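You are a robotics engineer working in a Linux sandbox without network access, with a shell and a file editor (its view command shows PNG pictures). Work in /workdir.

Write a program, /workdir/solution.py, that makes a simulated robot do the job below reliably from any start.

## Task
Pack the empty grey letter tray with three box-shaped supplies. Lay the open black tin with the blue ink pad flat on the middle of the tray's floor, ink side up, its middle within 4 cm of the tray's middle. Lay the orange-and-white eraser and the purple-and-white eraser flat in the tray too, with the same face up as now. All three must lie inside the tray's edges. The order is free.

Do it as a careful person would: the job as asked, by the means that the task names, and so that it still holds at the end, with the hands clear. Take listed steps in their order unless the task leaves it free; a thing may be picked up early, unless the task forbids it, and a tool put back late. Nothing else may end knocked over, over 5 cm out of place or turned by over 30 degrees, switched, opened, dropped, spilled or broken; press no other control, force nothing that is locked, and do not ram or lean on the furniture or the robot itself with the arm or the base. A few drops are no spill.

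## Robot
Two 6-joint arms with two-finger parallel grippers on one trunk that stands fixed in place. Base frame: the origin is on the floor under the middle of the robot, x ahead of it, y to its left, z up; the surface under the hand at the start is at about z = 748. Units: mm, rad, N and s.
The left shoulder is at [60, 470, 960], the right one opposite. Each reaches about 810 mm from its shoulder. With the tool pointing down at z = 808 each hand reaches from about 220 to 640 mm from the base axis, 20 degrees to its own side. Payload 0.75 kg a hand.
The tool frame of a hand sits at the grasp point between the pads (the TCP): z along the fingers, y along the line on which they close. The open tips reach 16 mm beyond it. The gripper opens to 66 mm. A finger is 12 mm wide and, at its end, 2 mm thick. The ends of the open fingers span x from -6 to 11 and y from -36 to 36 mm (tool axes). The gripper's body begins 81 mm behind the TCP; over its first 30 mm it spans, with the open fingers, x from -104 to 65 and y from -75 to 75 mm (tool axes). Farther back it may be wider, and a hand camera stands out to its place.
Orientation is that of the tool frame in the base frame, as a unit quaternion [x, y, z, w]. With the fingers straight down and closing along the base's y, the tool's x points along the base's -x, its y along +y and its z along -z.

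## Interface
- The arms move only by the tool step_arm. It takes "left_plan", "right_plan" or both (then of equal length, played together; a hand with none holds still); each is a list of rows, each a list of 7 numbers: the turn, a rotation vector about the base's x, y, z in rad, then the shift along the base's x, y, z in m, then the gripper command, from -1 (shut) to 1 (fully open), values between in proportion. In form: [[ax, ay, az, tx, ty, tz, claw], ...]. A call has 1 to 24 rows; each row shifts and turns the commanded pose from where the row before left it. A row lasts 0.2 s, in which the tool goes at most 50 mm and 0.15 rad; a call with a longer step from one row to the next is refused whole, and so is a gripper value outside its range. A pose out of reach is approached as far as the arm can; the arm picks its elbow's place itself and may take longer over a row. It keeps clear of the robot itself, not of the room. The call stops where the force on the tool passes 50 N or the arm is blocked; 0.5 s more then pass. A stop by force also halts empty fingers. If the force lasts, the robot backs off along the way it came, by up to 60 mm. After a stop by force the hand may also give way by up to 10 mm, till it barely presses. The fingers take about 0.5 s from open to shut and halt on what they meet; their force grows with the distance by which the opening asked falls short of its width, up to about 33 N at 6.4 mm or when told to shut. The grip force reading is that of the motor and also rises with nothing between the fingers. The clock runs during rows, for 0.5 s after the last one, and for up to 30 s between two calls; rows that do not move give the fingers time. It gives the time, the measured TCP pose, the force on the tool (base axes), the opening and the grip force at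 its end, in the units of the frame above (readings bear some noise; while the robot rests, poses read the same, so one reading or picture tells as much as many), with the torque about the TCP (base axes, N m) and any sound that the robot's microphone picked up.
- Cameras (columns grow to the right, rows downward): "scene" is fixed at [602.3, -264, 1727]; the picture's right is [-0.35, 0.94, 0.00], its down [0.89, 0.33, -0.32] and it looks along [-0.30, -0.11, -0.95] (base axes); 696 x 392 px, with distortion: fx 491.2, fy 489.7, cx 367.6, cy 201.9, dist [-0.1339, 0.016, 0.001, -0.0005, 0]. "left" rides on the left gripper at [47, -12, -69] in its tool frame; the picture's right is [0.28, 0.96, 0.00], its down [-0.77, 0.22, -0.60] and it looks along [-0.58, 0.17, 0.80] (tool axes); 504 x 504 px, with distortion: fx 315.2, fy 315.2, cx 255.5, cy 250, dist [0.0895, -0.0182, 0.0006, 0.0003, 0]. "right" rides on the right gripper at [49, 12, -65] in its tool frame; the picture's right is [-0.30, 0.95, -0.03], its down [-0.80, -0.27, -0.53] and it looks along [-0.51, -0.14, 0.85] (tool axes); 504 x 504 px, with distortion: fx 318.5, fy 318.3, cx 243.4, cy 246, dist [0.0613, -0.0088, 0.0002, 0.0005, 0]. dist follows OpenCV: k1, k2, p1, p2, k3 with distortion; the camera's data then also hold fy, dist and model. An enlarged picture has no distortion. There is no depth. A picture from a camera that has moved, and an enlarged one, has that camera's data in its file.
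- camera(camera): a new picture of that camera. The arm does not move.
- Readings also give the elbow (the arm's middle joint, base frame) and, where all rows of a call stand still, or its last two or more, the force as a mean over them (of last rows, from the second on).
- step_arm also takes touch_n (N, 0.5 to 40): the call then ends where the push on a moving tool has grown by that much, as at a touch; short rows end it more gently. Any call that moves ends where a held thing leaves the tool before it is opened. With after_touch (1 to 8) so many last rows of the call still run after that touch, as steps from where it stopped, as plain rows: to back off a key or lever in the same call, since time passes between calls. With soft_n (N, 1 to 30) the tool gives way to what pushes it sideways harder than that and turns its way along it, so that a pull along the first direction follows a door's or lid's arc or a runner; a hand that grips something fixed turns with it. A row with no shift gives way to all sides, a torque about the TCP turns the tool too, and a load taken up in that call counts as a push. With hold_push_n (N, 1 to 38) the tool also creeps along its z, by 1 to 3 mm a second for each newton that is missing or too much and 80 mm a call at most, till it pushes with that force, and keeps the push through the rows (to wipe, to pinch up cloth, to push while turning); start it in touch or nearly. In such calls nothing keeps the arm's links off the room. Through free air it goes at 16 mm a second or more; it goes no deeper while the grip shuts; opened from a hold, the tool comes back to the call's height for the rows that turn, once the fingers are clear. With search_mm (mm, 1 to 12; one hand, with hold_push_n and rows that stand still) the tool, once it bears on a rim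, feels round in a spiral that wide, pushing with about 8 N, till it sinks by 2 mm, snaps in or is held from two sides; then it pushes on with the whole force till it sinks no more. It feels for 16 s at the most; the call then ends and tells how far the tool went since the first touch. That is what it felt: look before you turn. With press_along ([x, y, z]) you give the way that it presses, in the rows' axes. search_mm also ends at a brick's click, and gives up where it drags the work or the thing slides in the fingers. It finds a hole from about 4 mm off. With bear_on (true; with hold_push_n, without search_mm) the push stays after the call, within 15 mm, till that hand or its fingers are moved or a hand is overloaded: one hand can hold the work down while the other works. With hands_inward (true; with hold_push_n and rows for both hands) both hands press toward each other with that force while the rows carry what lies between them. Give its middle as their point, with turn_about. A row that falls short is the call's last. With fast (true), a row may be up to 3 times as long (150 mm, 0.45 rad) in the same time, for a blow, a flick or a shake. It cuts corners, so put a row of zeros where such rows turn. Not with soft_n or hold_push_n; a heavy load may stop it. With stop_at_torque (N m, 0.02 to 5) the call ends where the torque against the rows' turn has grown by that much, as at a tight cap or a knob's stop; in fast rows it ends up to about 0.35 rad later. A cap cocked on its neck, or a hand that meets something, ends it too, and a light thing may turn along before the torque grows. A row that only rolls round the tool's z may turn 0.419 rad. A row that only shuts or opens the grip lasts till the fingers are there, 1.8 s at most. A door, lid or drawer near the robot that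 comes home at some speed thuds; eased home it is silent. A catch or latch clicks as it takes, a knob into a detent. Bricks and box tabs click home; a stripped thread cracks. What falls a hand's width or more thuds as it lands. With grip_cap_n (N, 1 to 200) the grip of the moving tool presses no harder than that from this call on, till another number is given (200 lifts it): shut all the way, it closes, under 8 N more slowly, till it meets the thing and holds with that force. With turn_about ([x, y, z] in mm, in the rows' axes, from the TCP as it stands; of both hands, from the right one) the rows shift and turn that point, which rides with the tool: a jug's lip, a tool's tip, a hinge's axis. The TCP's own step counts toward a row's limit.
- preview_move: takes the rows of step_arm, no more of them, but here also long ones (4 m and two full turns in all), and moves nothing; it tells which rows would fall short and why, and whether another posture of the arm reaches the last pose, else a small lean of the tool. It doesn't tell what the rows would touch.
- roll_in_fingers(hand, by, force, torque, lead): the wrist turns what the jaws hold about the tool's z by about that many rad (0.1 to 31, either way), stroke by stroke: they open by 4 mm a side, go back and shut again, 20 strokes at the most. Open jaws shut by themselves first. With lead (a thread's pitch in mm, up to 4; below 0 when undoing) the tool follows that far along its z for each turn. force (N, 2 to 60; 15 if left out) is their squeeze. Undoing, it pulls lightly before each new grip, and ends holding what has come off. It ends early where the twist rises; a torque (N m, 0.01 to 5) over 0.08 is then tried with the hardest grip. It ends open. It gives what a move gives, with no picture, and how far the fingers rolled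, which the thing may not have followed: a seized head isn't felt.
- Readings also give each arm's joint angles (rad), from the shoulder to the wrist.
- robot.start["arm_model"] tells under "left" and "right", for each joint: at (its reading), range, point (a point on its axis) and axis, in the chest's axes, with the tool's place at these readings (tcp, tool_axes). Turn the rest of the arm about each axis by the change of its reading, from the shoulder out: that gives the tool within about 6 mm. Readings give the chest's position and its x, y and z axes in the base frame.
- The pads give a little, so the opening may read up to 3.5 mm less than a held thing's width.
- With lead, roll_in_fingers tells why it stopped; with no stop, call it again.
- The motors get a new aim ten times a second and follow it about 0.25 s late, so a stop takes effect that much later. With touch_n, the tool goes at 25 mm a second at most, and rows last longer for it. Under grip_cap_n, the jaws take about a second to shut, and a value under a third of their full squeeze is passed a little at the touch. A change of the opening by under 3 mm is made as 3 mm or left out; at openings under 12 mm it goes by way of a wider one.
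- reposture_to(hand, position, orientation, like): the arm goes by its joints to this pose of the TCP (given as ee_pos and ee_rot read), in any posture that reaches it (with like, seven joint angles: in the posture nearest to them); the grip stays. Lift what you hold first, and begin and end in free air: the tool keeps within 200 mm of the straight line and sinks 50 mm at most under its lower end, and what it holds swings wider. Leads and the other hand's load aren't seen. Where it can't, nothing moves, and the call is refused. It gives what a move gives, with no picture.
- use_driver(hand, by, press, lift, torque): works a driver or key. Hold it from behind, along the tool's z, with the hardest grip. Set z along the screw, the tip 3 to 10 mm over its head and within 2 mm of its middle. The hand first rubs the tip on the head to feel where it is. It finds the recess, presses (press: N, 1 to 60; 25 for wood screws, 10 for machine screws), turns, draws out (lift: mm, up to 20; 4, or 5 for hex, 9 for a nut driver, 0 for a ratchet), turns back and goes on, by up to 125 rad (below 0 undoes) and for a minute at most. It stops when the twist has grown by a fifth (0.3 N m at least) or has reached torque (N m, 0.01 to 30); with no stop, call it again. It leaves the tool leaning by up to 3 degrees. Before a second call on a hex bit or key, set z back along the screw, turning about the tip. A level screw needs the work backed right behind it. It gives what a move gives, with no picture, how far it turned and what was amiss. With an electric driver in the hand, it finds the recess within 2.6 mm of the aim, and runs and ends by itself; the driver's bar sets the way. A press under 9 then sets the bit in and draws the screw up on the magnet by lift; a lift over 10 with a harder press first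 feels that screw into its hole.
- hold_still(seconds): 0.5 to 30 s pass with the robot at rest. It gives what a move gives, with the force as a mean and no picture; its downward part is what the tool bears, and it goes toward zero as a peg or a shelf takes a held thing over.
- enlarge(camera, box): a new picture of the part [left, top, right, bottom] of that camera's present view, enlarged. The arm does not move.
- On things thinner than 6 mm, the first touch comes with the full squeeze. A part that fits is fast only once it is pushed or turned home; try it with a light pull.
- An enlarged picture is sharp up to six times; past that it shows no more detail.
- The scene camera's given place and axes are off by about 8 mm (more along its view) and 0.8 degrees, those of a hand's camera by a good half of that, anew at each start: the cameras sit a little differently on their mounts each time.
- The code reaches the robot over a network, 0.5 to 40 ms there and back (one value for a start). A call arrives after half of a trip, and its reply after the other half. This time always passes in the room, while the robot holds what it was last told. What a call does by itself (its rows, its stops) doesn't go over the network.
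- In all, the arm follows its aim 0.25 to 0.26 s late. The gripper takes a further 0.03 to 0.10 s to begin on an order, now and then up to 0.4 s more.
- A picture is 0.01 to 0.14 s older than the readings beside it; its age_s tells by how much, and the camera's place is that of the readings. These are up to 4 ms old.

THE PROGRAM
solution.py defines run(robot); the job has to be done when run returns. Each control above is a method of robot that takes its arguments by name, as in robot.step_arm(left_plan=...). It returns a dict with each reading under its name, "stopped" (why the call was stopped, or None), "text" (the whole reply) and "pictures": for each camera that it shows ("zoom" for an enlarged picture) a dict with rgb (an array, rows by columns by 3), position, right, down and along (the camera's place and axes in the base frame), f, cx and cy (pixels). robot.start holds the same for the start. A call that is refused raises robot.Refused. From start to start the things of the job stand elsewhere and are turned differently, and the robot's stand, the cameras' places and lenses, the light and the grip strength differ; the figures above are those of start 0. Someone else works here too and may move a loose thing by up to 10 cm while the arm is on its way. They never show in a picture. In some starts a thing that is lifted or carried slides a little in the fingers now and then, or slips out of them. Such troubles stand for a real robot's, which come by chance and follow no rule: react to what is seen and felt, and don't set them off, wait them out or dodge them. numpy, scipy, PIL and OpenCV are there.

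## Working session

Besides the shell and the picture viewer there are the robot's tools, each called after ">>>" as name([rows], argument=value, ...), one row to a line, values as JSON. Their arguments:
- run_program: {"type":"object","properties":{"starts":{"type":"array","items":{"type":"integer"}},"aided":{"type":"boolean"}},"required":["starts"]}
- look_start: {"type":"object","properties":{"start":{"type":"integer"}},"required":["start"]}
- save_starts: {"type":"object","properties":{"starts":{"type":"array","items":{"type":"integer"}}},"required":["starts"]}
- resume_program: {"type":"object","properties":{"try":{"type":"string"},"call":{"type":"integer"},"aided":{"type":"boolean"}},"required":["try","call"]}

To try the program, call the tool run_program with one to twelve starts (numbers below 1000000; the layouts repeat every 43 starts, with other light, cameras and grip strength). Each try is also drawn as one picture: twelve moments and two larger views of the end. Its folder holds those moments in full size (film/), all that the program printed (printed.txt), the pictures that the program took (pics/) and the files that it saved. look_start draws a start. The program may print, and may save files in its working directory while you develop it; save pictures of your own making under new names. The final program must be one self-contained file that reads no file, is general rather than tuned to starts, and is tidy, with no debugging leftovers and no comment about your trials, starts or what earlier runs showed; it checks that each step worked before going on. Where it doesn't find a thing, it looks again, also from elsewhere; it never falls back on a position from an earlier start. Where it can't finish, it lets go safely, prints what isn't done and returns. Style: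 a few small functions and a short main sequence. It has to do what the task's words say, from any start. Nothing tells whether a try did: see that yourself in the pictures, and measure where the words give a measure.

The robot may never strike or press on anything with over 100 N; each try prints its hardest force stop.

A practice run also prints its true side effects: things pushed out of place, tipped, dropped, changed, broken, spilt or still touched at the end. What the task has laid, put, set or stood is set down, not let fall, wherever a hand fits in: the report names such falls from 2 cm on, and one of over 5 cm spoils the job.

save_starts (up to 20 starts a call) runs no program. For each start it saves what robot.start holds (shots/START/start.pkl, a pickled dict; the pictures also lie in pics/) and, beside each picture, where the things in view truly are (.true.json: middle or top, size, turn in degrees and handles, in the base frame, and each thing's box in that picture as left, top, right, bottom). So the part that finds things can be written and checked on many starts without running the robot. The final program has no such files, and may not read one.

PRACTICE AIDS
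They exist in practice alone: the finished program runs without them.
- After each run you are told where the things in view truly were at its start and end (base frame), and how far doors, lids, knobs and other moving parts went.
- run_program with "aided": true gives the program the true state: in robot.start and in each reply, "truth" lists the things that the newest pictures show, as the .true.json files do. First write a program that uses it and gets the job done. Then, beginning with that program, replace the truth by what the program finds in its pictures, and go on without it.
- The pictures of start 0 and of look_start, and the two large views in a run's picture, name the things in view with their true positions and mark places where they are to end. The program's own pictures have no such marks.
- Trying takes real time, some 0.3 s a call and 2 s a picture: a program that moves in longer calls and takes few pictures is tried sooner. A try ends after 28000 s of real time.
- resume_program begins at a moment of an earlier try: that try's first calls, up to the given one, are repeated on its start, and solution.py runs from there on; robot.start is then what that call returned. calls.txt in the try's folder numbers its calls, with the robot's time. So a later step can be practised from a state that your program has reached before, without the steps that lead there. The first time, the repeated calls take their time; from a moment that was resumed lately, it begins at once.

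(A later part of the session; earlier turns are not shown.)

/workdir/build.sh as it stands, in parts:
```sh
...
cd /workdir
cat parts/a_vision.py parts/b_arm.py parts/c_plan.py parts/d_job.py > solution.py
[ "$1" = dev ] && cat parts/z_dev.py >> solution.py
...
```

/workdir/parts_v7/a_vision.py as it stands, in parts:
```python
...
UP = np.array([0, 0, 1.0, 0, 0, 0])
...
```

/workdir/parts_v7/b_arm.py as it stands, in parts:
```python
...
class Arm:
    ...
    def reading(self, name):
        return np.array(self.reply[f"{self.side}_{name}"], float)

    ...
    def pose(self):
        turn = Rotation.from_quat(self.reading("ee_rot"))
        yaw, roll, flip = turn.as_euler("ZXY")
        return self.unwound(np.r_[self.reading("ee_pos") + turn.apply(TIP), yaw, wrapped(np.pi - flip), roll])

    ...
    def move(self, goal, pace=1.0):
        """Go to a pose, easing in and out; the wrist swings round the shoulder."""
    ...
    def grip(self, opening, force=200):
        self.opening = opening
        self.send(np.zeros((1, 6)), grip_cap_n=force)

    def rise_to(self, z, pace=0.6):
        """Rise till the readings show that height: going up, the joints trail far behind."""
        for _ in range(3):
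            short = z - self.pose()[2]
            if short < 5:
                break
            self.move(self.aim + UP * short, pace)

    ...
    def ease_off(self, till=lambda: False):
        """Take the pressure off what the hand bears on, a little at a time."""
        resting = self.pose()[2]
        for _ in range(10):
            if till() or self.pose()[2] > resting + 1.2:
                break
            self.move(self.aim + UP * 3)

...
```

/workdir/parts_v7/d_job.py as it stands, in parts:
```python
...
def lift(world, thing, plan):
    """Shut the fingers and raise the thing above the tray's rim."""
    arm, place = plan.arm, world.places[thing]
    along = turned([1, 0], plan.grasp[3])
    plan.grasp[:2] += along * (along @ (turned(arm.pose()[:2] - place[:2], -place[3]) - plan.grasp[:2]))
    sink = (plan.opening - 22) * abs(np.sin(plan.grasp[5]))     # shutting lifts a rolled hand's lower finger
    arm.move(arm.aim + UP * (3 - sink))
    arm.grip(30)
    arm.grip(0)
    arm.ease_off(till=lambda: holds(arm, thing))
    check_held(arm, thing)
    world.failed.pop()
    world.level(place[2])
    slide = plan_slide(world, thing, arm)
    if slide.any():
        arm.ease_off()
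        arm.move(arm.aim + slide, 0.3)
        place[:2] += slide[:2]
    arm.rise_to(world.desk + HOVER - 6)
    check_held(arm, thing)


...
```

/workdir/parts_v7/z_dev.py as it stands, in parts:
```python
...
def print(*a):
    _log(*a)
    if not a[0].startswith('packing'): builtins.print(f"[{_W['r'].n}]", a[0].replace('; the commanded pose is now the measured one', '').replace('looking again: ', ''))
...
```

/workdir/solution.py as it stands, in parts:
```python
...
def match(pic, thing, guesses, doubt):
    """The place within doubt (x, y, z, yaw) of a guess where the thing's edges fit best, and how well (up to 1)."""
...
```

View /tmp/a.png

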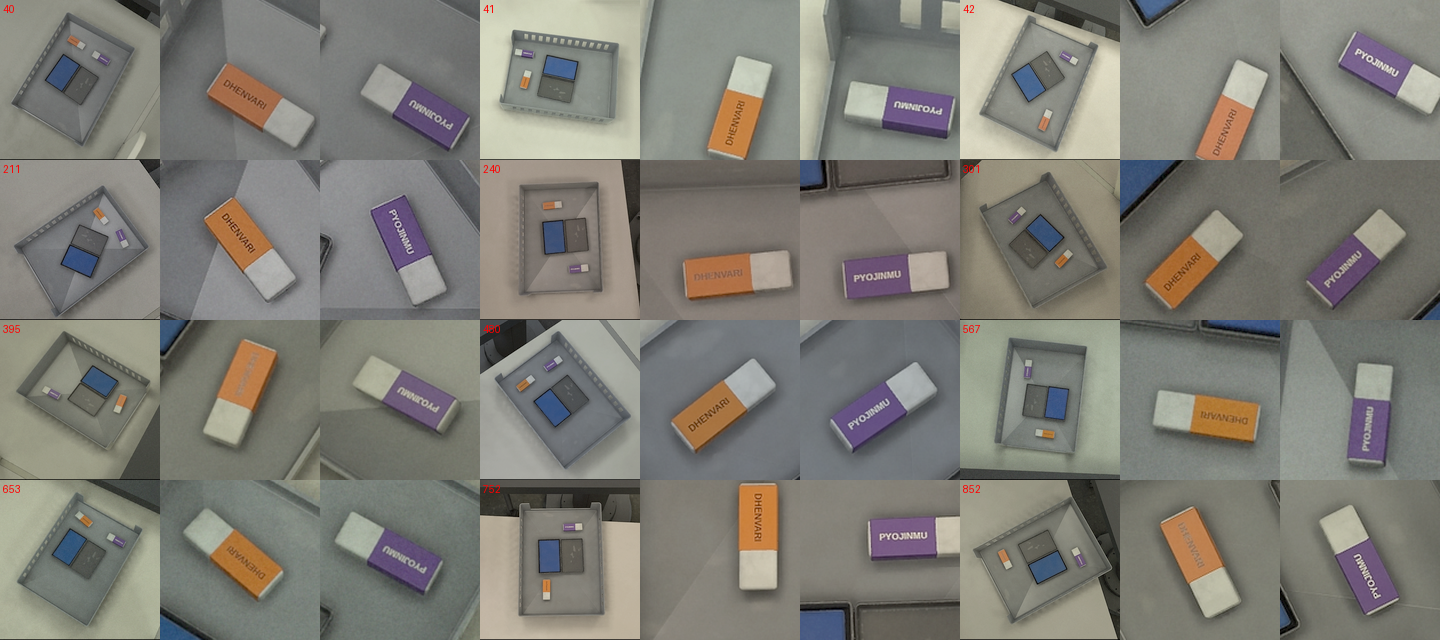

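```bash
cd /workdir && cut -c1-260 runs/037_start40/calls.txt | sed -n '134,168p'; python3 -c "
from PIL import Image
fs=['156_left','159_left','175_left','192_left','196_left','207_left']
M=Image.new('RGB',(1260,840))
for k,f in enumerate(fs): M.paste(Image.open(f'runs/037_start40/pics/{f}.png').convert('RGB').resize((420,420)),(420*(k%3),420*(k//3)))
M.save('/tmp/a.png')"
```

```text
134 156.1 s step_arm
135 157.4 s step_arm
136 157.4 s camera
137 158.3 s step_arm
138 159.3 s step_arm
139 160.0 s step_arm
140 160.7 s step_arm
141 161.4 s step_arm
142 162.2 s step_arm
143 162.9 s step_arm
144 163.6 s step_arm
145 164.3 s step_arm
146 165.1 s step_arm
147 165.8 s step_arm
148 166.5 s step_arm
149 167.2 s step_arm
150 168.0 s step_arm
151 168.0 s camera
152 168.9 s step_arm
153 174.4 s step_arm
154 175.2 s step_arm
155 176.5 s step_arm
156 178.2 s step_arm
157 179.0 s step_arm
158 180.3 s step_arm
159 183.4 s step_arm
160 183.4 s camera
161 184.5 s enlarge
162 186.4 s enlarge
163 186.5 s enlarge
164 186.8 s enlarge
165 190.4 s step_arm
166 192.1 s step_arm
167 192.1 s camera
168 193.1 s step_arm
```

View /tmp/a.png

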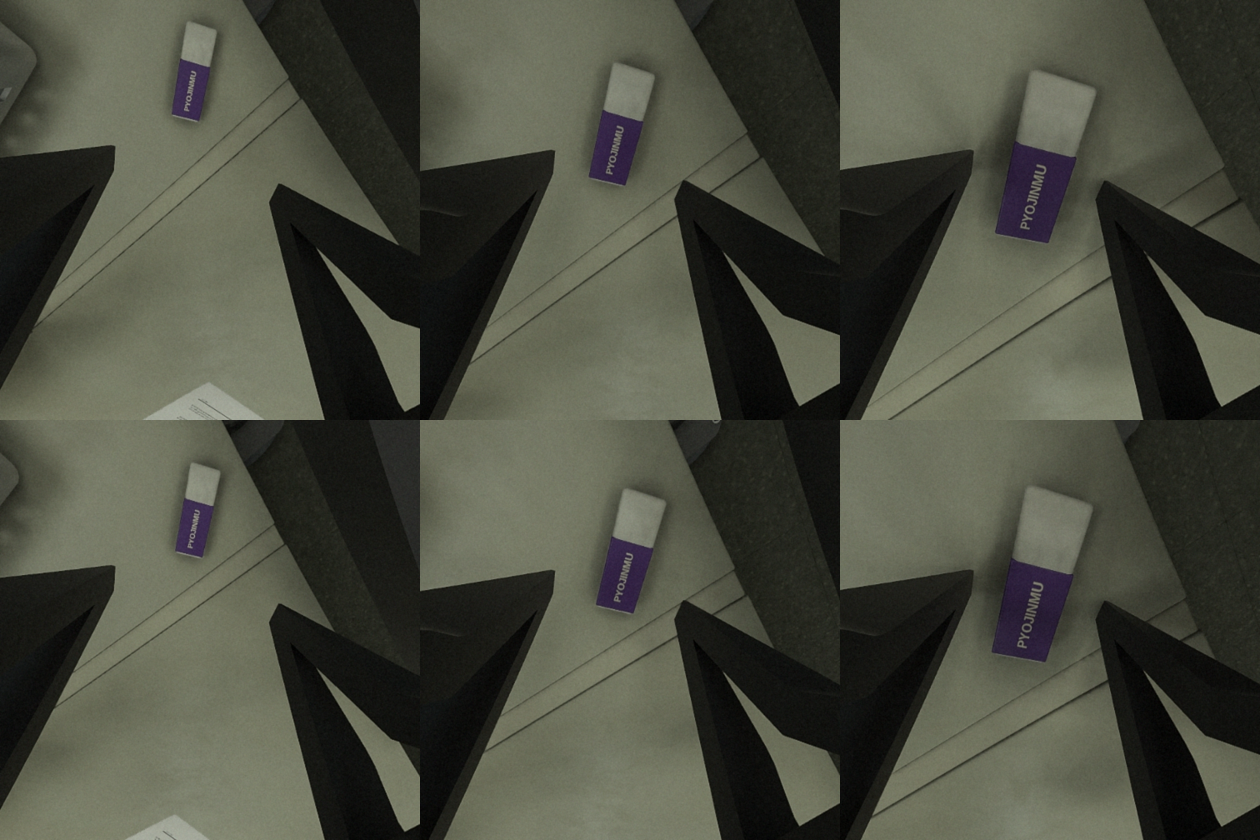

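```bash
cd /workdir && cat parts/a_vision.py parts/b_arm.py > solution.py && cat >> solution.py <<'E'

def run(robot):
    np.set_printoptions(suppress=True, precision=1, linewidth=200)
    robot.start.setdefault('arm_model', {s: dict(point=[0, [60, y, 0]]) for s, y in (('left', 470), ('right', -470))})
    a = Arm(robot, 'left')
    def show(t):
        p = a.pose(); print(t, p[:3], np.degrees(p[3:]), 'F', a.reading('ft_force'), 'T', a.reading('ft_torque'), 'w', a.reading('gripper_width'), 'g', a.reading('grip_force'))
    show('start'); print(a.reading('joint angles'))
    a.opening = 52
    a.move(a.aim + UP*3); show('up3')
    try:
        for o in (46, 40, 34, 30, 0):
            a.grip(o); show(f'grip {o}')
    except Retry as e:
        print(e); show('stop')
E
```

```text
(no output)
```

>>> resume_program(try="037_start40", call=150)

```text
start 40: the program ran to its end; ended at 173 s after 5 calls; force stops 1, the hardest at 63 N; side effects: the hand isn't clear of eraser; picture: runs/038_start40/film.png
truly, at the start (base frame, mm): ink pad middle [387.0, -348.0, 755.0], turned -141.0 degrees; out tray top [511.0, -4.0, 751.0], turned 94.0 degrees; eraser middle [590.0, -202.0, 753.0], turned 115.0 degrees; eraser middle [263.0, 189.0, 753.0], turned -147.0 degrees; out tray middle [511.0, -4.0, 780.0], turned 94.0 degrees
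truly, at the end (base frame, mm): ink pad middle [520.0, -11.0, 759.0], turned -1.0 degrees; out tray top [511.0, -4.0, 751.0], turned 94.0 degrees; eraser middle [409.0, -67.0, 757.0], turned 91.0 degrees; eraser middle [259.0, 196.0, 753.0], turned -145.0 degrees; out tray middle [511.0, -4.0, 780.0], turned 94.0 degrees; computer mouse middle [468.0, -925.0, 766.0], turned -86.0 degrees
truly, parts that move: window monitor minus button slides from 0 (shut) to 2 (open) mm: -0 at the start, -0 to -0 on the way, -0 at the end; window monitor plus button slides from 0 (shut) to 2 (open) mm: -0 at the start, -0 to -0 on the way, -0 at the end
start [266.6 195.6 749.2] [34.1 -7.3 -0.9] F [-5.9  8.2 27. ] T [ 1.   0.7 -0.1] w 53.0 g 3.8
[0.8 0.4 0.  2.1 0.2 0.6 1.2]
up3 [266.6 195.6 749.1] [34.1 -7.3 -0.9] F [-8.3  7.4 19.9] T [0.3 0.1 0. ] w 53.0 g 4.1
grip 46 [265.3 197.4 749. ] [34.2 -7.5 -0.3] F [-8.3  9.2 23.6] T [ 0.4 -0.1  0. ] w 48.5 g 7.9
grip 40 [263.8 199.6 748.4] [34.1 -7.8  0.1] F [-8.8 10.2 26.3] T [ 0.4 -0.1  0. ] w 43.4 g 10.2
grip 34 [262.3 201.8 748.4] [34.2 -7.9  0.6] F [-9.  13.5 31.5] T [0.6 0.  0.1] w 38.0 g 12.8
stopped in row 1 (left hand): the force on the tool passed its limit at 63 N (the readings are from after the stop); the commanded pose is now the measured one
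stop [261.2 203.  748.5] [34.2 -8.1  0.9] F [-6.3  5.2  0.4] T [-0.2 -0.4  0.1] w 35.1 g 0.0
```

```bash
cd /workdir && cp final_v3.py solution.py && cat > t14.py <<'E'
import glob,re,numpy as np
np.set_printoptions(suppress=True,precision=1,linewidth=200)
pat=re.compile(r"\[(\d+)\] t([\d.]+) (\w) n(\d+) d\[(.*?)\] -> \[(.*?)\] \[(.*?)\] F\[(.*?)\] w([\d.-]+)/([\d.]+) g([\d.-]+)")
out=[]
for f in sorted(glob.glob('runs/03*/moves.txt')+glob.glob('runs/03*/*/moves.txt')):
    R=[]
    for l in open(f):
        m=pat.match(l)
        if m:
            v=lambda s:np.array(s.split(),float)
            R.append(dict(n=int(m[1]),side=m[3],d=v(m[5]),p=v(m[6]),a=v(m[7]),F=v(m[8]),w=float(m[9]),o=float(m[10]),g=float(m[11])))
    for i,r in enumerate(R):
        if r['o']==30 and R[i-1]['o']>30 and i+3<len(R):
            print(f.split('/')[1][:13].ljust(13),r['side'],int(R[i-1]['o']),'pr',R[i-1]['a'][1:].round(),'Fz',[int(x['F'][2]) for x in R[i-6:i-1]],'up',int(R[i-1]['F'][2]),'g30',r['F'].round(),'g0',R[i+1]['F'].round(),'w',R[i+1]['w'],'side %.0f'%np.linalg.norm((R[i+1]['p']-R[i-1]['p'])[:2]))
E
python3 t14.py | wc -l; python3 t14.py | tail -75
```

```text
90
032_start175  r 40 pr [9. 1.] Fz [6, 6, 6, 7, 15] up 7 g30 [2. 1. 5.] g0 [5. 4. 6.] w 2.2 side 1
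032_start175  l 52 pr [-16.  -0.] Fz [4, 5, 4, 7, 12] up 9 g30 [-11.   8.   8.] g0 [-13.  10.   8.] w 21.1 side 1
032_start175  r 52 pr [ 16. -12.] Fz [4, 4, 5, 5, 8] up 13 g30 [-20.  -6.  11.] g0 [-15.  -4.   7.] w 22.9 side 2
032_start175  r 52 pr [ 17. -13.] Fz [4, 4, 4, 7, 10] up 14 g30 [-37. -10.  13.] g0 [-16.  -4.   8.] w 23.0 side 3
032_start175  r 52 pr [ 35. -12.] Fz [5, 5, 5, 7, 9] up 14 g30 [-37.  -8.  12.] g0 [-10.  -2.   7.] w 23.2 side 2
032_start175  r 52 pr [ 34. -13.] Fz [5, 6, 5, 6, 9] up 13 g30 [-36.  -9.  12.] g0 [-7. -2.  7.] w 22.8 side 3
032_start176  l 40 pr [34. -1.] Fz [5, 5, 6, 7, 7] up 5 g30 [-7. 12.  9.] g0 [-2.  4.  6.] w 1.9 side 0
032_start176  l 38 pr [ 1. -7.] Fz [6, 6, 7, 12, 23] up 21 g30 [-2.  5. 18.] g0 [ 3.  3. 16.] w 22.2 side 3
032_start176  r 52 pr [-15.   8.] Fz [5, 4, 4, 8, 7] up 7 g30 [-20. -19.   8.] g0 [-17. -14.   8.] w 21.4 side 4
032_start178  r 40 pr [8. 1.] Fz [6, 7, 6, 13, 19] up 12 g30 [-1.  1.  9.] g0 [ 0.  0. 12.] w 2.3 side 1
032_start178  l 52 pr [ 0. -1.] Fz [4, 5, 5, 9, 14] up 11 g30 [-12.   4.  17.] g0 [-10.   4.  17.] w 21.5 side 9
032_start178  r 52 pr [28. -5.] Fz [5, 6, 6, 8, 10] up 10 g30 [-19.  -6.  10.] g0 [-26.  -6.   8.] w 21.5 side 2
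032_start180  r 40 pr [-24.   1.] Fz [6, 6, 5, 12, 24] up 16 g30 [-3. -1. 15.] g0 [-3. -2. 16.] w 18.3 side 2
032_start180  r 40 pr [23.  2.] Fz [4, 5, 6, 5, 15] up 9 g30 [-3. -5.  7.] g0 [-4. -3.  7.] w 2.1 side 2
032_start180  r 38 pr [ -6. -12.] Fz [5, 5, 6, 10, 13] up 13 g30 [-20. -14.  14.] g0 [-21. -14.   8.] w 22.4 side 3
032_start180  l 52 pr [-16.   6.] Fz [6, 6, 5, 11, 18] up 23 g30 [-5.  4. 14.] g0 [-4.  4.  8.] w 21.5 side 4
032_start181  r 40 pr [-16.   1.] Fz [5, 3, 4, 6, 8] up 7 g30 [-10.  -4.   7.] g0 [-11.  -6.   6.] w 2.1 side 4
032_start181  l 52 pr [ 0. -2.] Fz [5, 5, 5, 10, 16] up 10 g30 [-12.   9.   8.] g0 [-8.  7.  6.] w 20.9 side 3
032_start181  r 52 pr [22. -5.] Fz [5, 5, 4, 6, 7] up 9 g30 [-33. -17.   9.] g0 [-23. -11.   7.] w 21.4 side 1
032_start184  r 40 pr [34.  0.] Fz [7, 4, 5, 7, 8] up 6 g30 [-13. -10.   5.] g0 [-13. -11.   5.] w 2.0 side 1
032_start184  r 38 pr [22. 14.] Fz [5, 5, 5, 6, 7] up 9 g30 [-16. -11.   8.] g0 [-10.  -9.   8.] w 22.2 side 0
032_start184  l 38 pr [-0. -8.] Fz [5, 6, 7, 11, 18] up 15 g30 [-16.  10.  14.] g0 [-12.   8.  12.] w 21.4 side 2
032_start186  r 40 pr [17.  1.] Fz [4, 6, 6, 7, 10] up 8 g30 [-4. -2.  8.] g0 [-8. -3.  7.] w 2.1 side 1
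032_start186  l 52 pr [-0. -1.] Fz [5, 4, 5, 10, 15] up 12 g30 [-17.   8.  11.] g0 [-13.   6.  10.] w 20.8 side 1
032_start186  r 52 pr [35. 14.] Fz [4, 5, 6, 4, 8] up 12 g30 [-12.  -8.  11.] g0 [-3. -2.  8.] w 22.3 side 2
032_start187  r 40 pr [1. 1.] Fz [4, 5, 7, 10, 14] up 11 g30 [-6. -1.  6.] g0 [-5. -3. 10.] w 2.2 side 0
032_start187  l 52 pr [ 1. -2.] Fz [5, 5, 6, 10, 15] up 11 g30 [-10.   5.  10.] g0 [-10.   4.   9.] w 20.9 side 0
032_start187  r 52 pr [22. 14.] Fz [4, 4, 4, 8, 11] up 15 g30 [-20. -10.  12.] g0 [-20. -11.   7.] w 22.6 side 3
032_start191  r 40 pr [23.  0.] Fz [5, 5, 6, 10, 14] up 10 g30 [-16. -10.   9.] g0 [-16. -11.   8.] w 2.2 side 1
032_start191  r 52 pr [17.  2.] Fz [5, 5, 4, 7, 8] up 6 g30 [-3. -2.  5.] g0 [-3. -1.  4.] w 21.1 side 1
032_start191  l 38 pr [-7. -8.] Fz [6, 5, 5, 13, 22] up 19 g30 [-2.  9. 21.] g0 [-0.  8. 21.] w 21.7 side 5
032_start195  r 40 pr [1. 1.] Fz [5, 7, 7, 14, 23] up 16 g30 [-8. -2. 11.] g0 [-6. -2.  8.] w 2.0 side 2
032_start195  r 52 pr [22. -6.] Fz [4, 5, 5, 7, 7] up 8 g30 [-31. -10.   8.] g0 [-4. -1.  5.] w 21.2 side 3
032_start195  l 52 pr [16. 12.] Fz [4, 4, 4, 5, 6] up 11 g30 [-15.  11.  10.] g0 [-14.  11.   8.] w 22.0 side 1
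032_start199  r 40 pr [35.  1.] Fz [7, 6, 8, 11, 14] up 9 g30 [-8. -1.  8.] g0 [-10.  -0.   8.] w 1.9 side 1
032_start199  r 52 pr [28.  0.] Fz [5, 4, 6, 9, 10] up 7 g30 [-5. -3.  5.] g0 [-9. -4.  5.] w 20.7 side 1
032_start199  l 52 pr [ 8. -1.] Fz [6, 6, 5, 10, 17] up 12 g30 [-1. -1.  8.] g0 [-5.  4.  9.] w 21.1 side 1
032_start200  r 40 pr [1. 1.] Fz [6, 5, 6, 9, 15] up 11 g30 [-1.  0. 10.] g0 [ 1. -2. 11.] w 2.3 side 3
032_start200  r 52 pr [ 8. -5.] Fz [3, 4, 3, 6, 9] up 11 g30 [-38. -17.  12.] g0 [-29. -12.  11.] w 21.5 side 2
032_start200  l 52 pr [ 9. -8.] Fz [6, 5, 6, 12, 18] up 17 g30 [-2.  7. 11.] g0 [-1.  3. 10.] w 22.6 side 2
035_start125  r 40 pr [1. 1.] Fz [5, 5, 6, 9, 11] up 8 g30 [-7. -6.  7.] g0 [-6. -5.  8.] w 2.2 side 0
035_start125  l 40 pr [16. -1.] Fz [4, 4, 6, 7, 9] up 6 g30 [-5. 13.  5.] g0 [-6. 12.  4.] w 2.2 side 1
035_start125  r 64 pr [35. 14.] Fz [6, 5, 9, 6, 8] up 18 g30 [-26. -13.  15.] g0 [-20. -10.  12.] w 21.9 side 2
035_start125  l 52 pr [16. -7.] Fz [5, 5, 5, 7, 7] up 11 g30 [0. 0. 8.] g0 [ 5. -8.  7.] w 21.3 side 2
035_start125  l 52 pr [ 8. -8.] Fz [5, 6, 6, 13, 17] up 23 g30 [-3.  9. 20.] g0 [-5.  6. 15.] w 21.1 side 3
035_start168  r 40 pr [0. 0.] Fz [5, 5, 5, 10, 13] up 8 g30 [-6. -4. 10.] g0 [-6. -3.  8.] w 5.6 side 1
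035_start168  l 40 pr [17. -1.] Fz [4, 4, 5, 7, 10] up 5 g30 [-1.  3.  5.] g0 [-2.  4.  6.] w 2.9 side 1
035_start168  r 52 pr [41. 14.] Fz [7, 7, 7, 4, 4] up 10 g30 [4. 4. 5.] g0 [-4. -2.  5.] w 24.1 side 1
035_start168  l 52 pr [16. -1.] Fz [5, 4, 5, 7, 9] up 8 g30 [-10.  17.   6.] g0 [-11.  17.   4.] w 21.1 side 2
035_start168  l 52 pr [ 8. -8.] Fz [6, 6, 5, 13, 19] up 19 g30 [-6.  7. 16.] g0 [-2.  4. 12.] w 22.1 side 4
035_start39   r 40 pr [0. 1.] Fz [6, 6, 8, 11, 17] up 14 g30 [-12.  -5.  10.] g0 [-9. -4. 10.] w 2.2 side 1
035_start39   r 40 pr [0. 0.] Fz [5, 5, 5, 9, 11] up 8 g30 [-12. -10.   7.] g0 [-13. -11.   7.] w 2.2 side 1
035_start39   l 40 pr [16.  0.] Fz [5, 4, 4, 7, 7] up 6 g30 [-6. 14.  4.] g0 [-2.  4.  5.] w 2.2 side 1
035_start39   l 40 pr [16. -0.] Fz [4, 5, 5, 8, 9] up 7 g30 [-7. 13.  6.] g0 [-0.  1.  4.] w 2.2 side 1
035_start39   r 52 pr [41. 14.] Fz [6, 6, 5, 8, 5] up 10 g30 [-14.  -7.  11.] g0 [-16.  -8.  10.] w 22.7 side 1
035_start39   r 52 pr [ 17. -13.] Fz [4, 6, 5, 8, 9] up 14 g30 [-11.  -4.  11.] g0 [6. 1. 8.] w 22.2 side 3
035_start39   r 44 pr [35.  1.] Fz [5, 6, 6, 8, 10] up 8 g30 [-14.  -4.   7.] g0 [-14.  -5.   8.] w 20.9 side 0
035_start39   r 52 pr [1. 1.] Fz [4, 5, 5, 5, 8] up 6 g30 [-14. -10.   6.] g0 [-16. -10.   4.] w 20.9 side 1
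035_start39   l 52 pr [15. -1.] Fz [4, 5, 5, 9, 12] up 9 g30 [-6. 11.  6.] g0 [ 3. -2.  5.] w 21.1 side 3
035_start39   l 52 pr [ 8. -8.] Fz [5, 5, 6, 7, 15] up 20 g30 [-5.  7. 13.] g0 [-4.  4. 10.] w 21.8 side 2
035_start82   r 40 pr [0. 1.] Fz [6, 5, 9, 12, 17] up 13 g30 [-7. -3. 11.] g0 [ 1. -2. 13.] w 2.2 side 3
035_start82   l 40 pr [16. -0.] Fz [5, 5, 5, 7, 8] up 6 g30 [-8. 20.  5.] g0 [-3.  8.  4.] w 2.2 side 1
035_start82   r 64 pr [34.  7.] Fz [6, 6, 5, 6, 10] up 14 g30 [-29. -15.  10.] g0 [-13.  -7.   8.] w 21.4 side 2
035_start82   l 52 pr [15. -7.] Fz [5, 5, 5, 8, 12] up 13 g30 [-13.  23.  11.] g0 [-10.  17.   8.] w 21.6 side 4
035_start82   l 52 pr [-0. -8.] Fz [5, 5, 5, 8, 13] up 17 g30 [-9.  9. 15.] g0 [-10.   6.  12.] w 22.3 side 3
036_start46   r 40 pr [ 9. -0.] Fz [5, 5, 6, 14, 17] up 11 g30 [-3. -3. 12.] g0 [-4. -4.  9.] w 2.1 side 2
036_start46   l 52 pr [-16.  -0.] Fz [4, 4, 5, 10, 14] up 10 g30 [-11.   9.  11.] g0 [-14.  11.  10.] w 20.9 side 1
036_start46   r 52 pr [  9. -13.] Fz [4, 2, 4, 4, 6] up 7 g30 [-26.  -7.   7.] g0 [4. 1. 5.] w 22.4 side 1
036_start54   r 40 pr [1. 1.] Fz [6, 6, 10, 13, 17] up 13 g30 [-0.  0. 10.] g0 [-2. -1. 10.] w 2.3 side 1
036_start54   r 52 pr [28.  1.] Fz [5, 5, 6, 5, 6] up 5 g30 [7. 2. 5.] g0 [9. 2. 4.] w 21.2 side 0
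036_start54   l 38 pr [ 9. -8.] Fz [8, 5, 6, 11, 18] up 15 g30 [-1.  1. 12.] g0 [-3.  4. 10.] w 20.9 side 1
036_start70   r 40 pr [35.  1.] Fz [7, 6, 10, 9, 12] up 7 g30 [-6. -2.  7.] g0 [-5. -3.  5.] w 2.0 side 0
036_start70   r 52 pr [28.  0.] Fz [5, 5, 7, 7, 11] up 8 g30 [-13.  -4.   8.] g0 [-22. -10.   7.] w 20.8 side 3
036_start70   l 52 pr [ 8. -1.] Fz [6, 6, 6, 11, 19] up 12 g30 [-13.   9.   8.] g0 [-6.  3.  9.] w 20.8 side 3
036_start70   r 38 pr [8. 1.] Fz [3, 3, 2, 6, 8] up 6 g30 [-16. -19.   6.] g0 [-16. -19.   5.] w 21.2 side 0
```

```bash
cd /workdir && cat parts/a_vision.py parts/b_arm.py > solution.py && cat >> solution.py <<'E'

def run(robot):
    np.set_printoptions(suppress=True, precision=1, linewidth=200)
    robot.start.setdefault('arm_model', {s: dict(point=[0, [60, y, 0]]) for s, y in (('left', 470), ('right', -470))})
    a = Arm(robot, 'left')
    def show(t):
        p = a.pose(); print(t, p[:3], np.degrees(p[3:]), 'F', a.reading('ft_force'), 'T', a.reading('ft_torque'), 'w', a.reading('gripper_width'), 'g', a.reading('grip_force'))
    a.opening = 52
    a.move(a.aim + UP*3); show('up3')
    a.ease_off(till=lambda: show('ease') or a.reading('ft_force')[2] < 12)
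    try:
        for o in (30, 0):
            a.grip(o); show(f'grip {o}')
        a.rise_to(850); show('up')
    except Retry as e:
        print(e); show('stop')
E
```

```text
(no output)
```

>>> resume_program(try="037_start40", call=150)

```text
start 40: the program ran to its end; ended at 174 s after 7 calls; force stops 0; side effects: eraser is still touched; picture: runs/039_start40/film.png
truly, at the start (base frame, mm): ink pad middle [387.0, -348.0, 755.0], turned -141.0 degrees; out tray top [511.0, -4.0, 751.0], turned 94.0 degrees; eraser middle [590.0, -202.0, 753.0], turned 115.0 degrees; eraser middle [263.0, 189.0, 753.0], turned -147.0 degrees; out tray middle [511.0, -4.0, 780.0], turned 94.0 degrees
truly, at the end (base frame, mm): ink pad middle [520.0, -11.0, 759.0], turned -1.0 degrees; out tray top [511.0, -4.0, 751.0], turned 94.0 degrees; eraser middle [409.0, -67.0, 757.0], turned 91.0 degrees; eraser middle [257.0, 193.0, 856.0], turned -145.0 degrees; out tray middle [511.0, -4.0, 780.0], turned 94.0 degrees; computer mouse middle [468.0, -925.0, 766.0], turned -86.0 degrees
up3 [266.6 195.6 749.1] [34.1 -7.3 -0.9] F [-8.3  7.4 19.9] T [0.3 0.1 0. ] w 53.0 g 4.1
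ease [266.6 195.6 749.1] [34.1 -7.3 -0.9] F [-8.3  7.4 19.9] T [0.3 0.1 0. ] w 53.0 g 4.1
ease [266.3 195.9 749.1] [34.2 -7.3 -0.8] F [-6.7  6.6 12.5] T [ 0.1 -0.1  0.1] w 52.6 g 2.3
ease [266.1 196.2 749.1] [34.2 -7.3 -0.8] F [-3.6  2.3  3.8] T [-0.2 -0.2  0.1] w 51.9 g 0.0
grip 30 [261.4 203.2 748.3] [34.1 -7.7  1.2] F [-6.4  7.8 10.9] T [ 0.7  0.5 -0.2] w 31.5 g 4.8
grip 0 [260.6 204.2 748.2] [34.2 -7.8  1.5] F [-4.6  9.1 16.4] T [ 0.5  0.4 -0.2] w 21.1 g 32.7
up [264.4 200.4 851.1] [34.3 -7.8  1.2] F [ -1.5   1.8 -11. ] T [-0.3 -0.3  0.1] w 20.9 g 32.7
```

```bash
cd /workdir && python3 - <<'E'
p='parts/d_job.py'; s=open(p).read()
old="    sink = (plan.opening - 22)"
assert s.count(old)==1
s=s.replace(old,'    arm.ease_off(till=lambda: arm.reading("ft_force")[2] < 18)  # a fingertip that bears hard jams on the desk\n'+old)
open(p,'w').write(s)
E
./build.sh && diff final_v3.py solution.py; awk 'length>120' solution.py; python3 -c "import ast;ast.parse(open('solution.py').read())"; cp solution.py final_v4.py
```

```text
927a928
>     arm.ease_off(till=lambda: arm.reading("ft_force")[2] < 18)  # a fingertip that bears hard jams on the desk
```

>>> run_program(starts=[1029,1030,1031,1032,1033,1034,1035,1036,1037,1038,1039,1041])

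```text
start 1029: the program ran to its end; ended at 213 s after 195 calls; force stops 0; side effects: none; picture: runs/040_start1029/film.png
truly, at the start (base frame, mm): ink pad middle [387.0, -348.0, 755.0], turned -141.0 degrees; out tray top [511.0, -4.0, 751.0], turned 94.0 degrees; eraser middle [590.0, -202.0, 753.0], turned 115.0 degrees; eraser middle [263.0, 189.0, 753.0], turned -147.0 degrees; out tray middle [511.0, -4.0, 780.0], turned 94.0 degrees
truly, at the end (base frame, mm): ink pad middle [509.0, -22.0, 759.0], turned -2.0 degrees; out tray top [511.0, -4.0, 751.0], turned 94.0 degrees; eraser middle [401.0, -64.0, 757.0], turned 93.0 degrees; eraser middle [392.0, 38.0, 757.0], turned -87.0 degrees; computer mouse middle [468.0, -925.0, 766.0], turned -86.0 degrees
packing the ink pad
looking again: it is not where it was expected
packing the ink pad
packing the orange eraser
packing the purple eraser
all three lie in the tray

start 1030: the program ran to its end; ended at 312 s after 282 calls; force stops 0; side effects: none; picture: runs/040_start1030/film.png
truly, at the start (base frame, mm): ink pad middle [433.0, -434.0, 766.0], turned 97.0 degrees; out tray top [547.0, -79.0, 762.0], turned -100.0 degrees; eraser middle [551.0, -266.0, 764.0], turned 117.0 degrees; eraser middle [513.0, 172.0, 764.0], turned 94.0 degrees; out tray middle [547.0, -79.0, 791.0], turned -100.0 degrees
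truly, at the end (base frame, mm): ink pad middle [552.0, -85.0, 770.0], turned 165.0 degrees; out tray top [547.0, -79.0, 762.0], turned -100.0 degrees; eraser middle [432.0, -97.0, 768.0], turned 74.0 degrees; eraser middle [448.0, -3.0, 768.0], turned 155.0 degrees
packing the ink pad
looking again: stopped in row 6 (right hand): the held thing left the tool; the commanded pose is now the measured one
packing the ink pad
looking again: stopped in row 6 (right hand): the held thing left the tool; the commanded pose is now the measured one
packing the ink pad
packing the orange eraser
packing the purple eraser
looking again: stopped in row 6 (left hand): the held thing left the tool; the commanded pose is now the measured one
packing the purple eraser
all three lie in the tray

start 1031: the program ran to its end; ended at 249 s after 225 calls; force stops 0; side effects: none; picture: runs/040_start1031/film.png
truly, at the start (base frame, mm): ink pad middle [275.0, -281.0, 750.0], turned -150.0 degrees; out tray top [421.0, 11.0, 746.0], turned -92.0 degrees; eraser middle [373.0, 180.0, 748.0], turned 20.0 degrees; eraser middle [493.0, -232.0, 748.0], turned 79.0 degrees; out tray middle [421.0, 11.0, 775.0], turned -92.0 degrees
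truly, at the end (base frame, mm): ink pad middle [429.0, -1.0, 754.0], turned 55.0 degrees; out tray top [421.0, 11.0, 746.0], turned -92.0 degrees; eraser middle [316.0, 80.0, 752.0], turned -96.0 degrees; eraser middle [312.0, -30.0, 752.0], turned 100.0 degrees; computer mouse middle [536.0, -923.0, 761.0], turned -83.0 degrees; report page middle [655.0, 727.0, 743.0], its own corners [[508.0, 833.0, 743.0], [506.0, 623.0, 743.0], [803.0, 621.0, 743.0], [805.0, 830.0, 743.0]], 100% lying open; report page middle [659.0, 728.0, 743.0], its own corners [[513.0, 838.0, 743.0], [507.0, 628.0, 744.0], [804.0, 619.0, 743.0], [810.0, 829.0, 744.0]], 100% lying open
packing the ink pad
looking again: it is not where it was expected
packing the ink pad
packing the orange eraser
looking again: stopped in row 6 (left hand): the held thing left the tool; the commanded pose is now the measured one
packing the orange eraser
packing the purple eraser
all three lie in the tray

start 1032: the program ran to its end; ended at 175 s after 163 calls; force stops 0; side effects: none; picture: runs/040_start1032/film.png
truly, at the start (base frame, mm): ink pad middle [248.0, -527.0, 756.0], turned 44.0 degrees; out tray top [438.0, -322.0, 752.0], turned -149.0 degrees; eraser middle [421.0, -577.0, 754.0], turned -4.0 degrees; eraser middle [513.0, -81.0, 754.0], turned -28.0 degrees; out tray middle [438.0, -322.0, 781.0], turned -149.0 degrees
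truly, at the end (base frame, mm): ink pad middle [426.0, -327.0, 760.0], turned 136.0 degrees; out tray top [439.0, -322.0, 752.0], turned -149.0 degrees; eraser middle [520.0, -388.0, 758.0], turned 30.0 degrees; eraser middle [323.0, -253.0, 758.0], turned 172.0 degrees; window monitor minus button middle [545.0, -879.0, 865.0], slid to -0.0 (shut 0.0, open 2.0); window monitor plus button middle [531.0, -895.0, 865.0], slid to -0.0 (shut 0.0, open 2.0); window monitor input button middle [517.0, -910.0, 865.0], slid to -0.0 (shut 0.0, open 2.0); window monitor power button middle [502.0, -926.0, 865.0], slid to -0.0 (shut 0.0, open 2.0); out tray middle [439.0, -322.0, 781.0], turned -149.0 degrees; window monitor screen middle [703.0, -773.0, 1009.0], turned to 9.0 degrees (shut 0.0, open 15.0)
truly, parts that move: window monitor screen turns from 0 (shut) to 15 (open) degrees: 9 at the start, 9 to 9 on the way, 9 at the end; window monitor minus button slides from 0 (shut) to 2 (open) mm: -0 at the start, -0 to -0 on the way, -0 at the end; window monitor plus button slides from 0 (shut) to 2 (open) mm: -0 at the start, -0 to -0 on the way, -0 at the end; window monitor input button slides from 0 (shut) to 2 (open) mm: -0 at the start, -0 to -0 on the way, -0 at the end; window monitor power button slides from 0 (shut) to 2 (open) mm: -0 at the start, -0 to -0 on the way, -0 at the end
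packing the ink pad
packing the orange eraser
packing the purple eraser
all three lie in the tray

start 1033: the program ran to its end; ended at 226 s after 201 calls; force stops 0; side effects: none; picture: runs/040_start1033/film.png
truly, at the start (base frame, mm): ink pad middle [412.0, -400.0, 758.0], turned -143.0 degrees; out tray top [366.0, -71.0, 754.0], turned 1.0 degrees; eraser middle [591.0, -344.0, 756.0], turned 174.0 degrees; eraser middle [490.0, 166.0, 756.0], turned -34.0 degrees; out tray middle [366.0, -71.0, 783.0], turned 1.0 degrees
truly, at the end (base frame, mm): ink pad middle [367.0, -71.0, 762.0], turned 146.0 degrees; out tray top [366.0, -71.0, 754.0], turned 1.0 degrees; eraser middle [421.0, -178.0, 760.0], turned 129.0 degrees; eraser middle [303.0, 36.0, 760.0], turned -90.0 degrees; keyboard middle [616.0, -730.0, 763.0], turned -109.0 degrees
truly, parts that move: window monitor plus button slides from 0 (shut) to 2 (open) mm: -0 at the start, -0 to -0 on the way, -0 at the end; window monitor minus button slides from 0 (shut) to 2 (open) mm: -0 at the start, -0 to -0 on the way, -0 at the end; window monitor input button slides from 0 (shut) to 2 (open) mm: -0 at the start, -0 to -0 on the way, -0 at the end; window monitor power button slides from 0 (shut) to 2 (open) mm: -0 at the start, -0 to -0 on the way, -0 at the end
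packing the ink pad
looking again: it is not where it was expected
packing the ink pad
packing the orange eraser
packing the purple eraser
all three lie in the tray

start 1034: the program ran to its end; ended at 213 s after 192 calls; force stops 0; side effects: none; picture: runs/040_start1034/film.png
truly, at the start (base frame, mm): ink pad middle [324.0, -343.0, 765.0], turned -180.0 degrees; out tray top [451.0, -17.0, 761.0], turned -102.0 degrees; eraser middle [394.0, -210.0, 763.0], turned -143.0 degrees; eraser middle [383.0, 264.0, 763.0], turned -152.0 degrees; out tray middle [451.0, -17.0, 789.0], turned -102.0 degrees
truly, at the end (base frame, mm): ink pad middle [444.0, -19.0, 769.0], turned 170.0 degrees; out tray top [451.0, -17.0, 761.0], turned -102.0 degrees; eraser middle [331.0, -46.0, 767.0], turned -102.0 degrees; eraser middle [345.0, 58.0, 767.0], turned -101.0 degrees; computer mouse middle [490.0, -938.0, 776.0], turned -84.0 degrees
packing the ink pad
looking again: it is not where it was expected
packing the ink pad
packing the orange eraser
packing the purple eraser
all three lie in the tray

start 1035: the program ran to its end; ended at 189 s after 165 calls; force stops 0; side effects: none; picture: runs/040_start1035/film.png
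truly, at the start (base frame, mm): ink pad middle [342.0, -355.0, 766.0], turned 74.0 degrees; out tray top [526.0, -56.0, 762.0], turned 91.0 degrees; eraser middle [366.0, 160.0, 764.0], turned 24.0 degrees; eraser middle [661.0, -286.0, 764.0], turned 96.0 degrees; out tray middle [526.0, -56.0, 791.0], turned 91.0 degrees
truly, at the end (base frame, mm): ink pad middle [515.0, -50.0, 770.0], turned -176.0 degrees; out tray top [526.0, -56.0, 762.0], turned 91.0 degrees; eraser middle [416.0, -28.0, 768.0], turned -92.0 degrees; eraser middle [416.0, -117.0, 768.0], turned -85.0 degrees; computer mouse middle [445.0, -980.0, 777.0], turned -91.0 degrees
truly, parts that move: window monitor screen turns from 0 (shut) to 15 (open) degrees: 9 at the start, 9 to 9 on the way, 9 at the end
packing the ink pad
packing the orange eraser
packing the purple eraser
all three lie in the tray

start 1036: the program ran to its end; ended at 228 s after 204 calls; force stops 0; side effects: none; picture: runs/040_start1036/film.png
truly, at the start (base frame, mm): ink pad middle [414.0, -150.0, 758.0], turned 21.0 degrees; out tray top [445.0, 141.0, 754.0], turned -84.0 degrees; eraser middle [394.0, 314.0, 755.0], turned 173.0 degrees; eraser middle [531.0, -47.0, 755.0], turned -116.0 degrees; out tray middle [445.0, 141.0, 782.0], turned -84.0 degrees
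truly, at the end (base frame, mm): ink pad middle [435.0, 146.0, 762.0], turned 67.0 degrees; out tray top [444.0, 140.0, 754.0], turned -83.0 degrees; eraser middle [541.0, 201.0, 759.0], turned 112.0 degrees; eraser middle [326.0, 56.0, 759.0], turned -87.0 degrees; computer mouse middle [616.0, -783.0, 769.0], turned -79.0 degrees; report page middle [636.0, 767.0, 750.0], its own corners [[482.0, 863.0, 750.0], [494.0, 654.0, 751.0], [791.0, 671.0, 750.0], [779.0, 881.0, 751.0]], 100% lying open; report page middle [638.0, 771.0, 750.0], its own corners [[483.0, 866.0, 750.0], [496.0, 657.0, 750.0], [792.0, 675.0, 750.0], [779.0, 885.0, 751.0]], 100% lying open; report page middle [640.0, 769.0, 751.0], its own corners [[487.0, 868.0, 751.0], [495.0, 659.0, 751.0], [792.0, 670.0, 750.0], [784.0, 879.0, 751.0]], 100% lying open; report page middle [643.0, 766.0, 751.0], its own corners [[490.0, 865.0, 751.0], [499.0, 655.0, 751.0], [796.0, 668.0, 751.0], [787.0, 877.0, 751.0]], 100% lying open
packing the ink pad
looking again: it is not where it was expected
packing the ink pad
packing the orange eraser
packing the purple eraser
all three lie in the tray

start 1037: the program ran to its end; ended at 191 s after 176 calls; force stops 0; side effects: none; picture: runs/040_start1037/film.png
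truly, at the start (base frame, mm): ink pad middle [288.0, -352.0, 759.0], turned 87.0 degrees; out tray top [502.0, -29.0, 755.0], turned 179.0 degrees; eraser middle [593.0, -279.0, 757.0], turned 171.0 degrees; eraser middle [304.0, 193.0, 757.0], turned -12.0 degrees; out tray middle [502.0, -29.0, 784.0], turned 179.0 degrees
truly, at the end (base frame, mm): ink pad middle [501.0, -44.0, 763.0], turned -138.0 degrees; out tray top [502.0, -29.0, 755.0], turned 179.0 degrees; eraser middle [438.0, -136.0, 761.0], turned 148.0 degrees; eraser middle [437.0, 80.0, 761.0], turned 1.0 degrees; keyboard middle [573.0, -753.0, 764.0], turned -108.0 degrees; computer mouse middle [379.0, -950.0, 770.0], turned -90.0 degrees
truly, parts that move: window monitor screen turns from 0 (shut) to 15 (open) degrees: 9 at the start, 9 to 9 on the way, 9 at the end
packing the ink pad
packing the orange eraser
packing the purple eraser
all three lie in the tray

start 1038: the program ran to its end; ended at 262 s after 234 calls; force stops 0; side effects: none; picture: runs/040_start1038/film.png
truly, at the start (base frame, mm): ink pad middle [356.0, -290.0, 757.0], turned -131.0 degrees; out tray top [389.0, 38.0, 753.0], turned -103.0 degrees; eraser middle [430.0, 212.0, 755.0], turned 96.0 degrees; eraser middle [651.0, -229.0, 755.0], turned 91.0 degrees; out tray middle [389.0, 38.0, 781.0], turned -103.0 degrees
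truly, at the end (base frame, mm): ink pad middle [386.0, 38.0, 761.0], turned 166.0 degrees; out tray top [389.0, 37.0, 753.0], turned -103.0 degrees; eraser middle [288.0, 97.0, 759.0], turned 77.0 degrees; eraser middle [481.0, -1.0, 759.0], turned 46.0 degrees; computer mouse middle [432.0, -929.0, 768.0], turned -91.0 degrees; keyboard middle [615.0, -777.0, 762.0], turned -42.0 degrees
truly, parts that move: window monitor screen turns from 0 (shut) to 15 (open) degrees: 9 at the start, 9 to 9 on the way, 9 at the end
packing the ink pad
packing the orange eraser
looking again: it is not where it was expected
packing the orange eraser
packing the orange eraser
packing the purple eraser
all three lie in the tray

start 1039: the program ran to its end; ended at 192 s after 171 calls; force stops 0; side effects: none; picture: runs/040_start1039/film.png
truly, at the start (base frame, mm): ink pad middle [476.0, -407.0, 767.0], turned -94.0 degrees; out tray top [468.0, -74.0, 763.0], turned -85.0 degrees; eraser middle [595.0, -276.0, 765.0], turned 40.0 degrees; eraser middle [342.0, 116.0, 765.0], turned 157.0 degrees; out tray middle [468.0, -74.0, 791.0], turned -85.0 degrees
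truly, at the end (base frame, mm): ink pad middle [467.0, -71.0, 771.0], turned 8.0 degrees; out tray top [468.0, -74.0, 763.0], turned -85.0 degrees; eraser middle [361.0, -124.0, 769.0], turned 95.0 degrees; eraser middle [351.0, -22.0, 769.0], turned 95.0 degrees
packing the ink pad
packing the orange eraser
packing the purple eraser
all three lie in the tray

start 1041: the program ran to its end; ended at 182 s after 165 calls; force stops 0; side effects: none; picture: runs/040_start1041/film.png
truly, at the start (base frame, mm): ink pad middle [438.0, -248.0, 754.0], turned -54.0 degrees; out tray top [521.0, 50.0, 750.0], turned -102.0 degrees; eraser middle [389.0, 270.0, 752.0], turned 95.0 degrees; eraser middle [612.0, -151.0, 752.0], turned 66.0 degrees; out tray middle [521.0, 50.0, 779.0], turned -102.0 degrees
truly, at the end (base frame, mm): ink pad middle [518.0, 39.0, 758.0], turned 169.0 degrees; out tray top [521.0, 50.0, 750.0], turned -102.0 degrees; eraser middle [423.0, 124.0, 756.0], turned 82.0 degrees; eraser middle [402.0, 12.0, 756.0], turned 77.0 degrees; computer mouse middle [586.0, -796.0, 765.0], turned -129.0 degrees
packing the ink pad
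packing the orange eraser
packing the purple eraser
all three lie in the tray
```

```bash
cd /workdir && python3 chk.py 040 <<E
1029 509 -22 759 -2 511 -4 751 94 401 -64 757 93 392 38 757 -87
1030 552 -85 770 165 547 -79 762 -100 432 -97 768 74 448 -3 768 155
1031 429 -1 754 55 421 11 746 -92 316 80 752 -96 312 -30 752 100
1032 426 -327 760 136 439 -322 752 -149 520 -388 758 30 323 -253 758 172
1033 367 -71 762 146 366 -71 754 1 421 -178 760 129 303 36 760 -90
1034 444 -19 769 170 451 -17 761 -102 331 -46 767 -102 345 58 767 -101
1035 515 -50 770 -176 526 -56 762 91 416 -28 768 -92 416 -117 768 -85
1036 435 146 762 67 444 140 754 -83 541 201 759 112 326 56 759 -87
1037 501 -44 763 -138 502 -29 755 179 438 -136 761 148 437 80 761 1
1038 386 38 761 166 389 37 753 -103 288 97 759 77 481 -1 759 46
1039 467 -71 771 8 468 -74 763 -85 361 -124 769 95 351 -22 769 95
1041 518 39 758 169 521 50 750 -102 423 124 756 82 402 12 756 77
E
```

```text
1029 tin off 18 wall gaps [25, 37, 38] between 38 mid heights [8, 6, 6]
1030 tin off 8 wall gaps [38, 41, 22] between 34 mid heights [8, 6, 6]
1031 tin off 14 wall gaps [23, 23, 40] between 19 mid heights [8, 6, 6]
1032 tin off 14 wall gaps [22, 53, 18] between 36 mid heights [8, 6, 6]
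1033 tin off 1 wall gaps [33, 26, 26] between 17 mid heights [8, 6, 6]
1034 tin off 7 wall gaps [43, 36, 34] between 40 mid heights [8, 6, 6]
1035 tin off 13 wall gaps [39, 43, 29] between 26 mid heights [8, 6, 6]
1036 tin off 11 wall gaps [29, 38, 19] between 18 mid heights [8, 5, 5]
1037 tin off 15 wall gaps [30, 26, 22] between 34 mid heights [8, 6, 6]
1038 tin off 3 wall gaps [47, 42, 41] between 22 mid heights [8, 6, 6]
1039 tin off 3 wall gaps [42, 43, 27] between 40 mid heights [8, 6, 6]
1041 tin off 11 wall gaps [36, 36, 27] between 42 mid heights [8, 6, 6]
```

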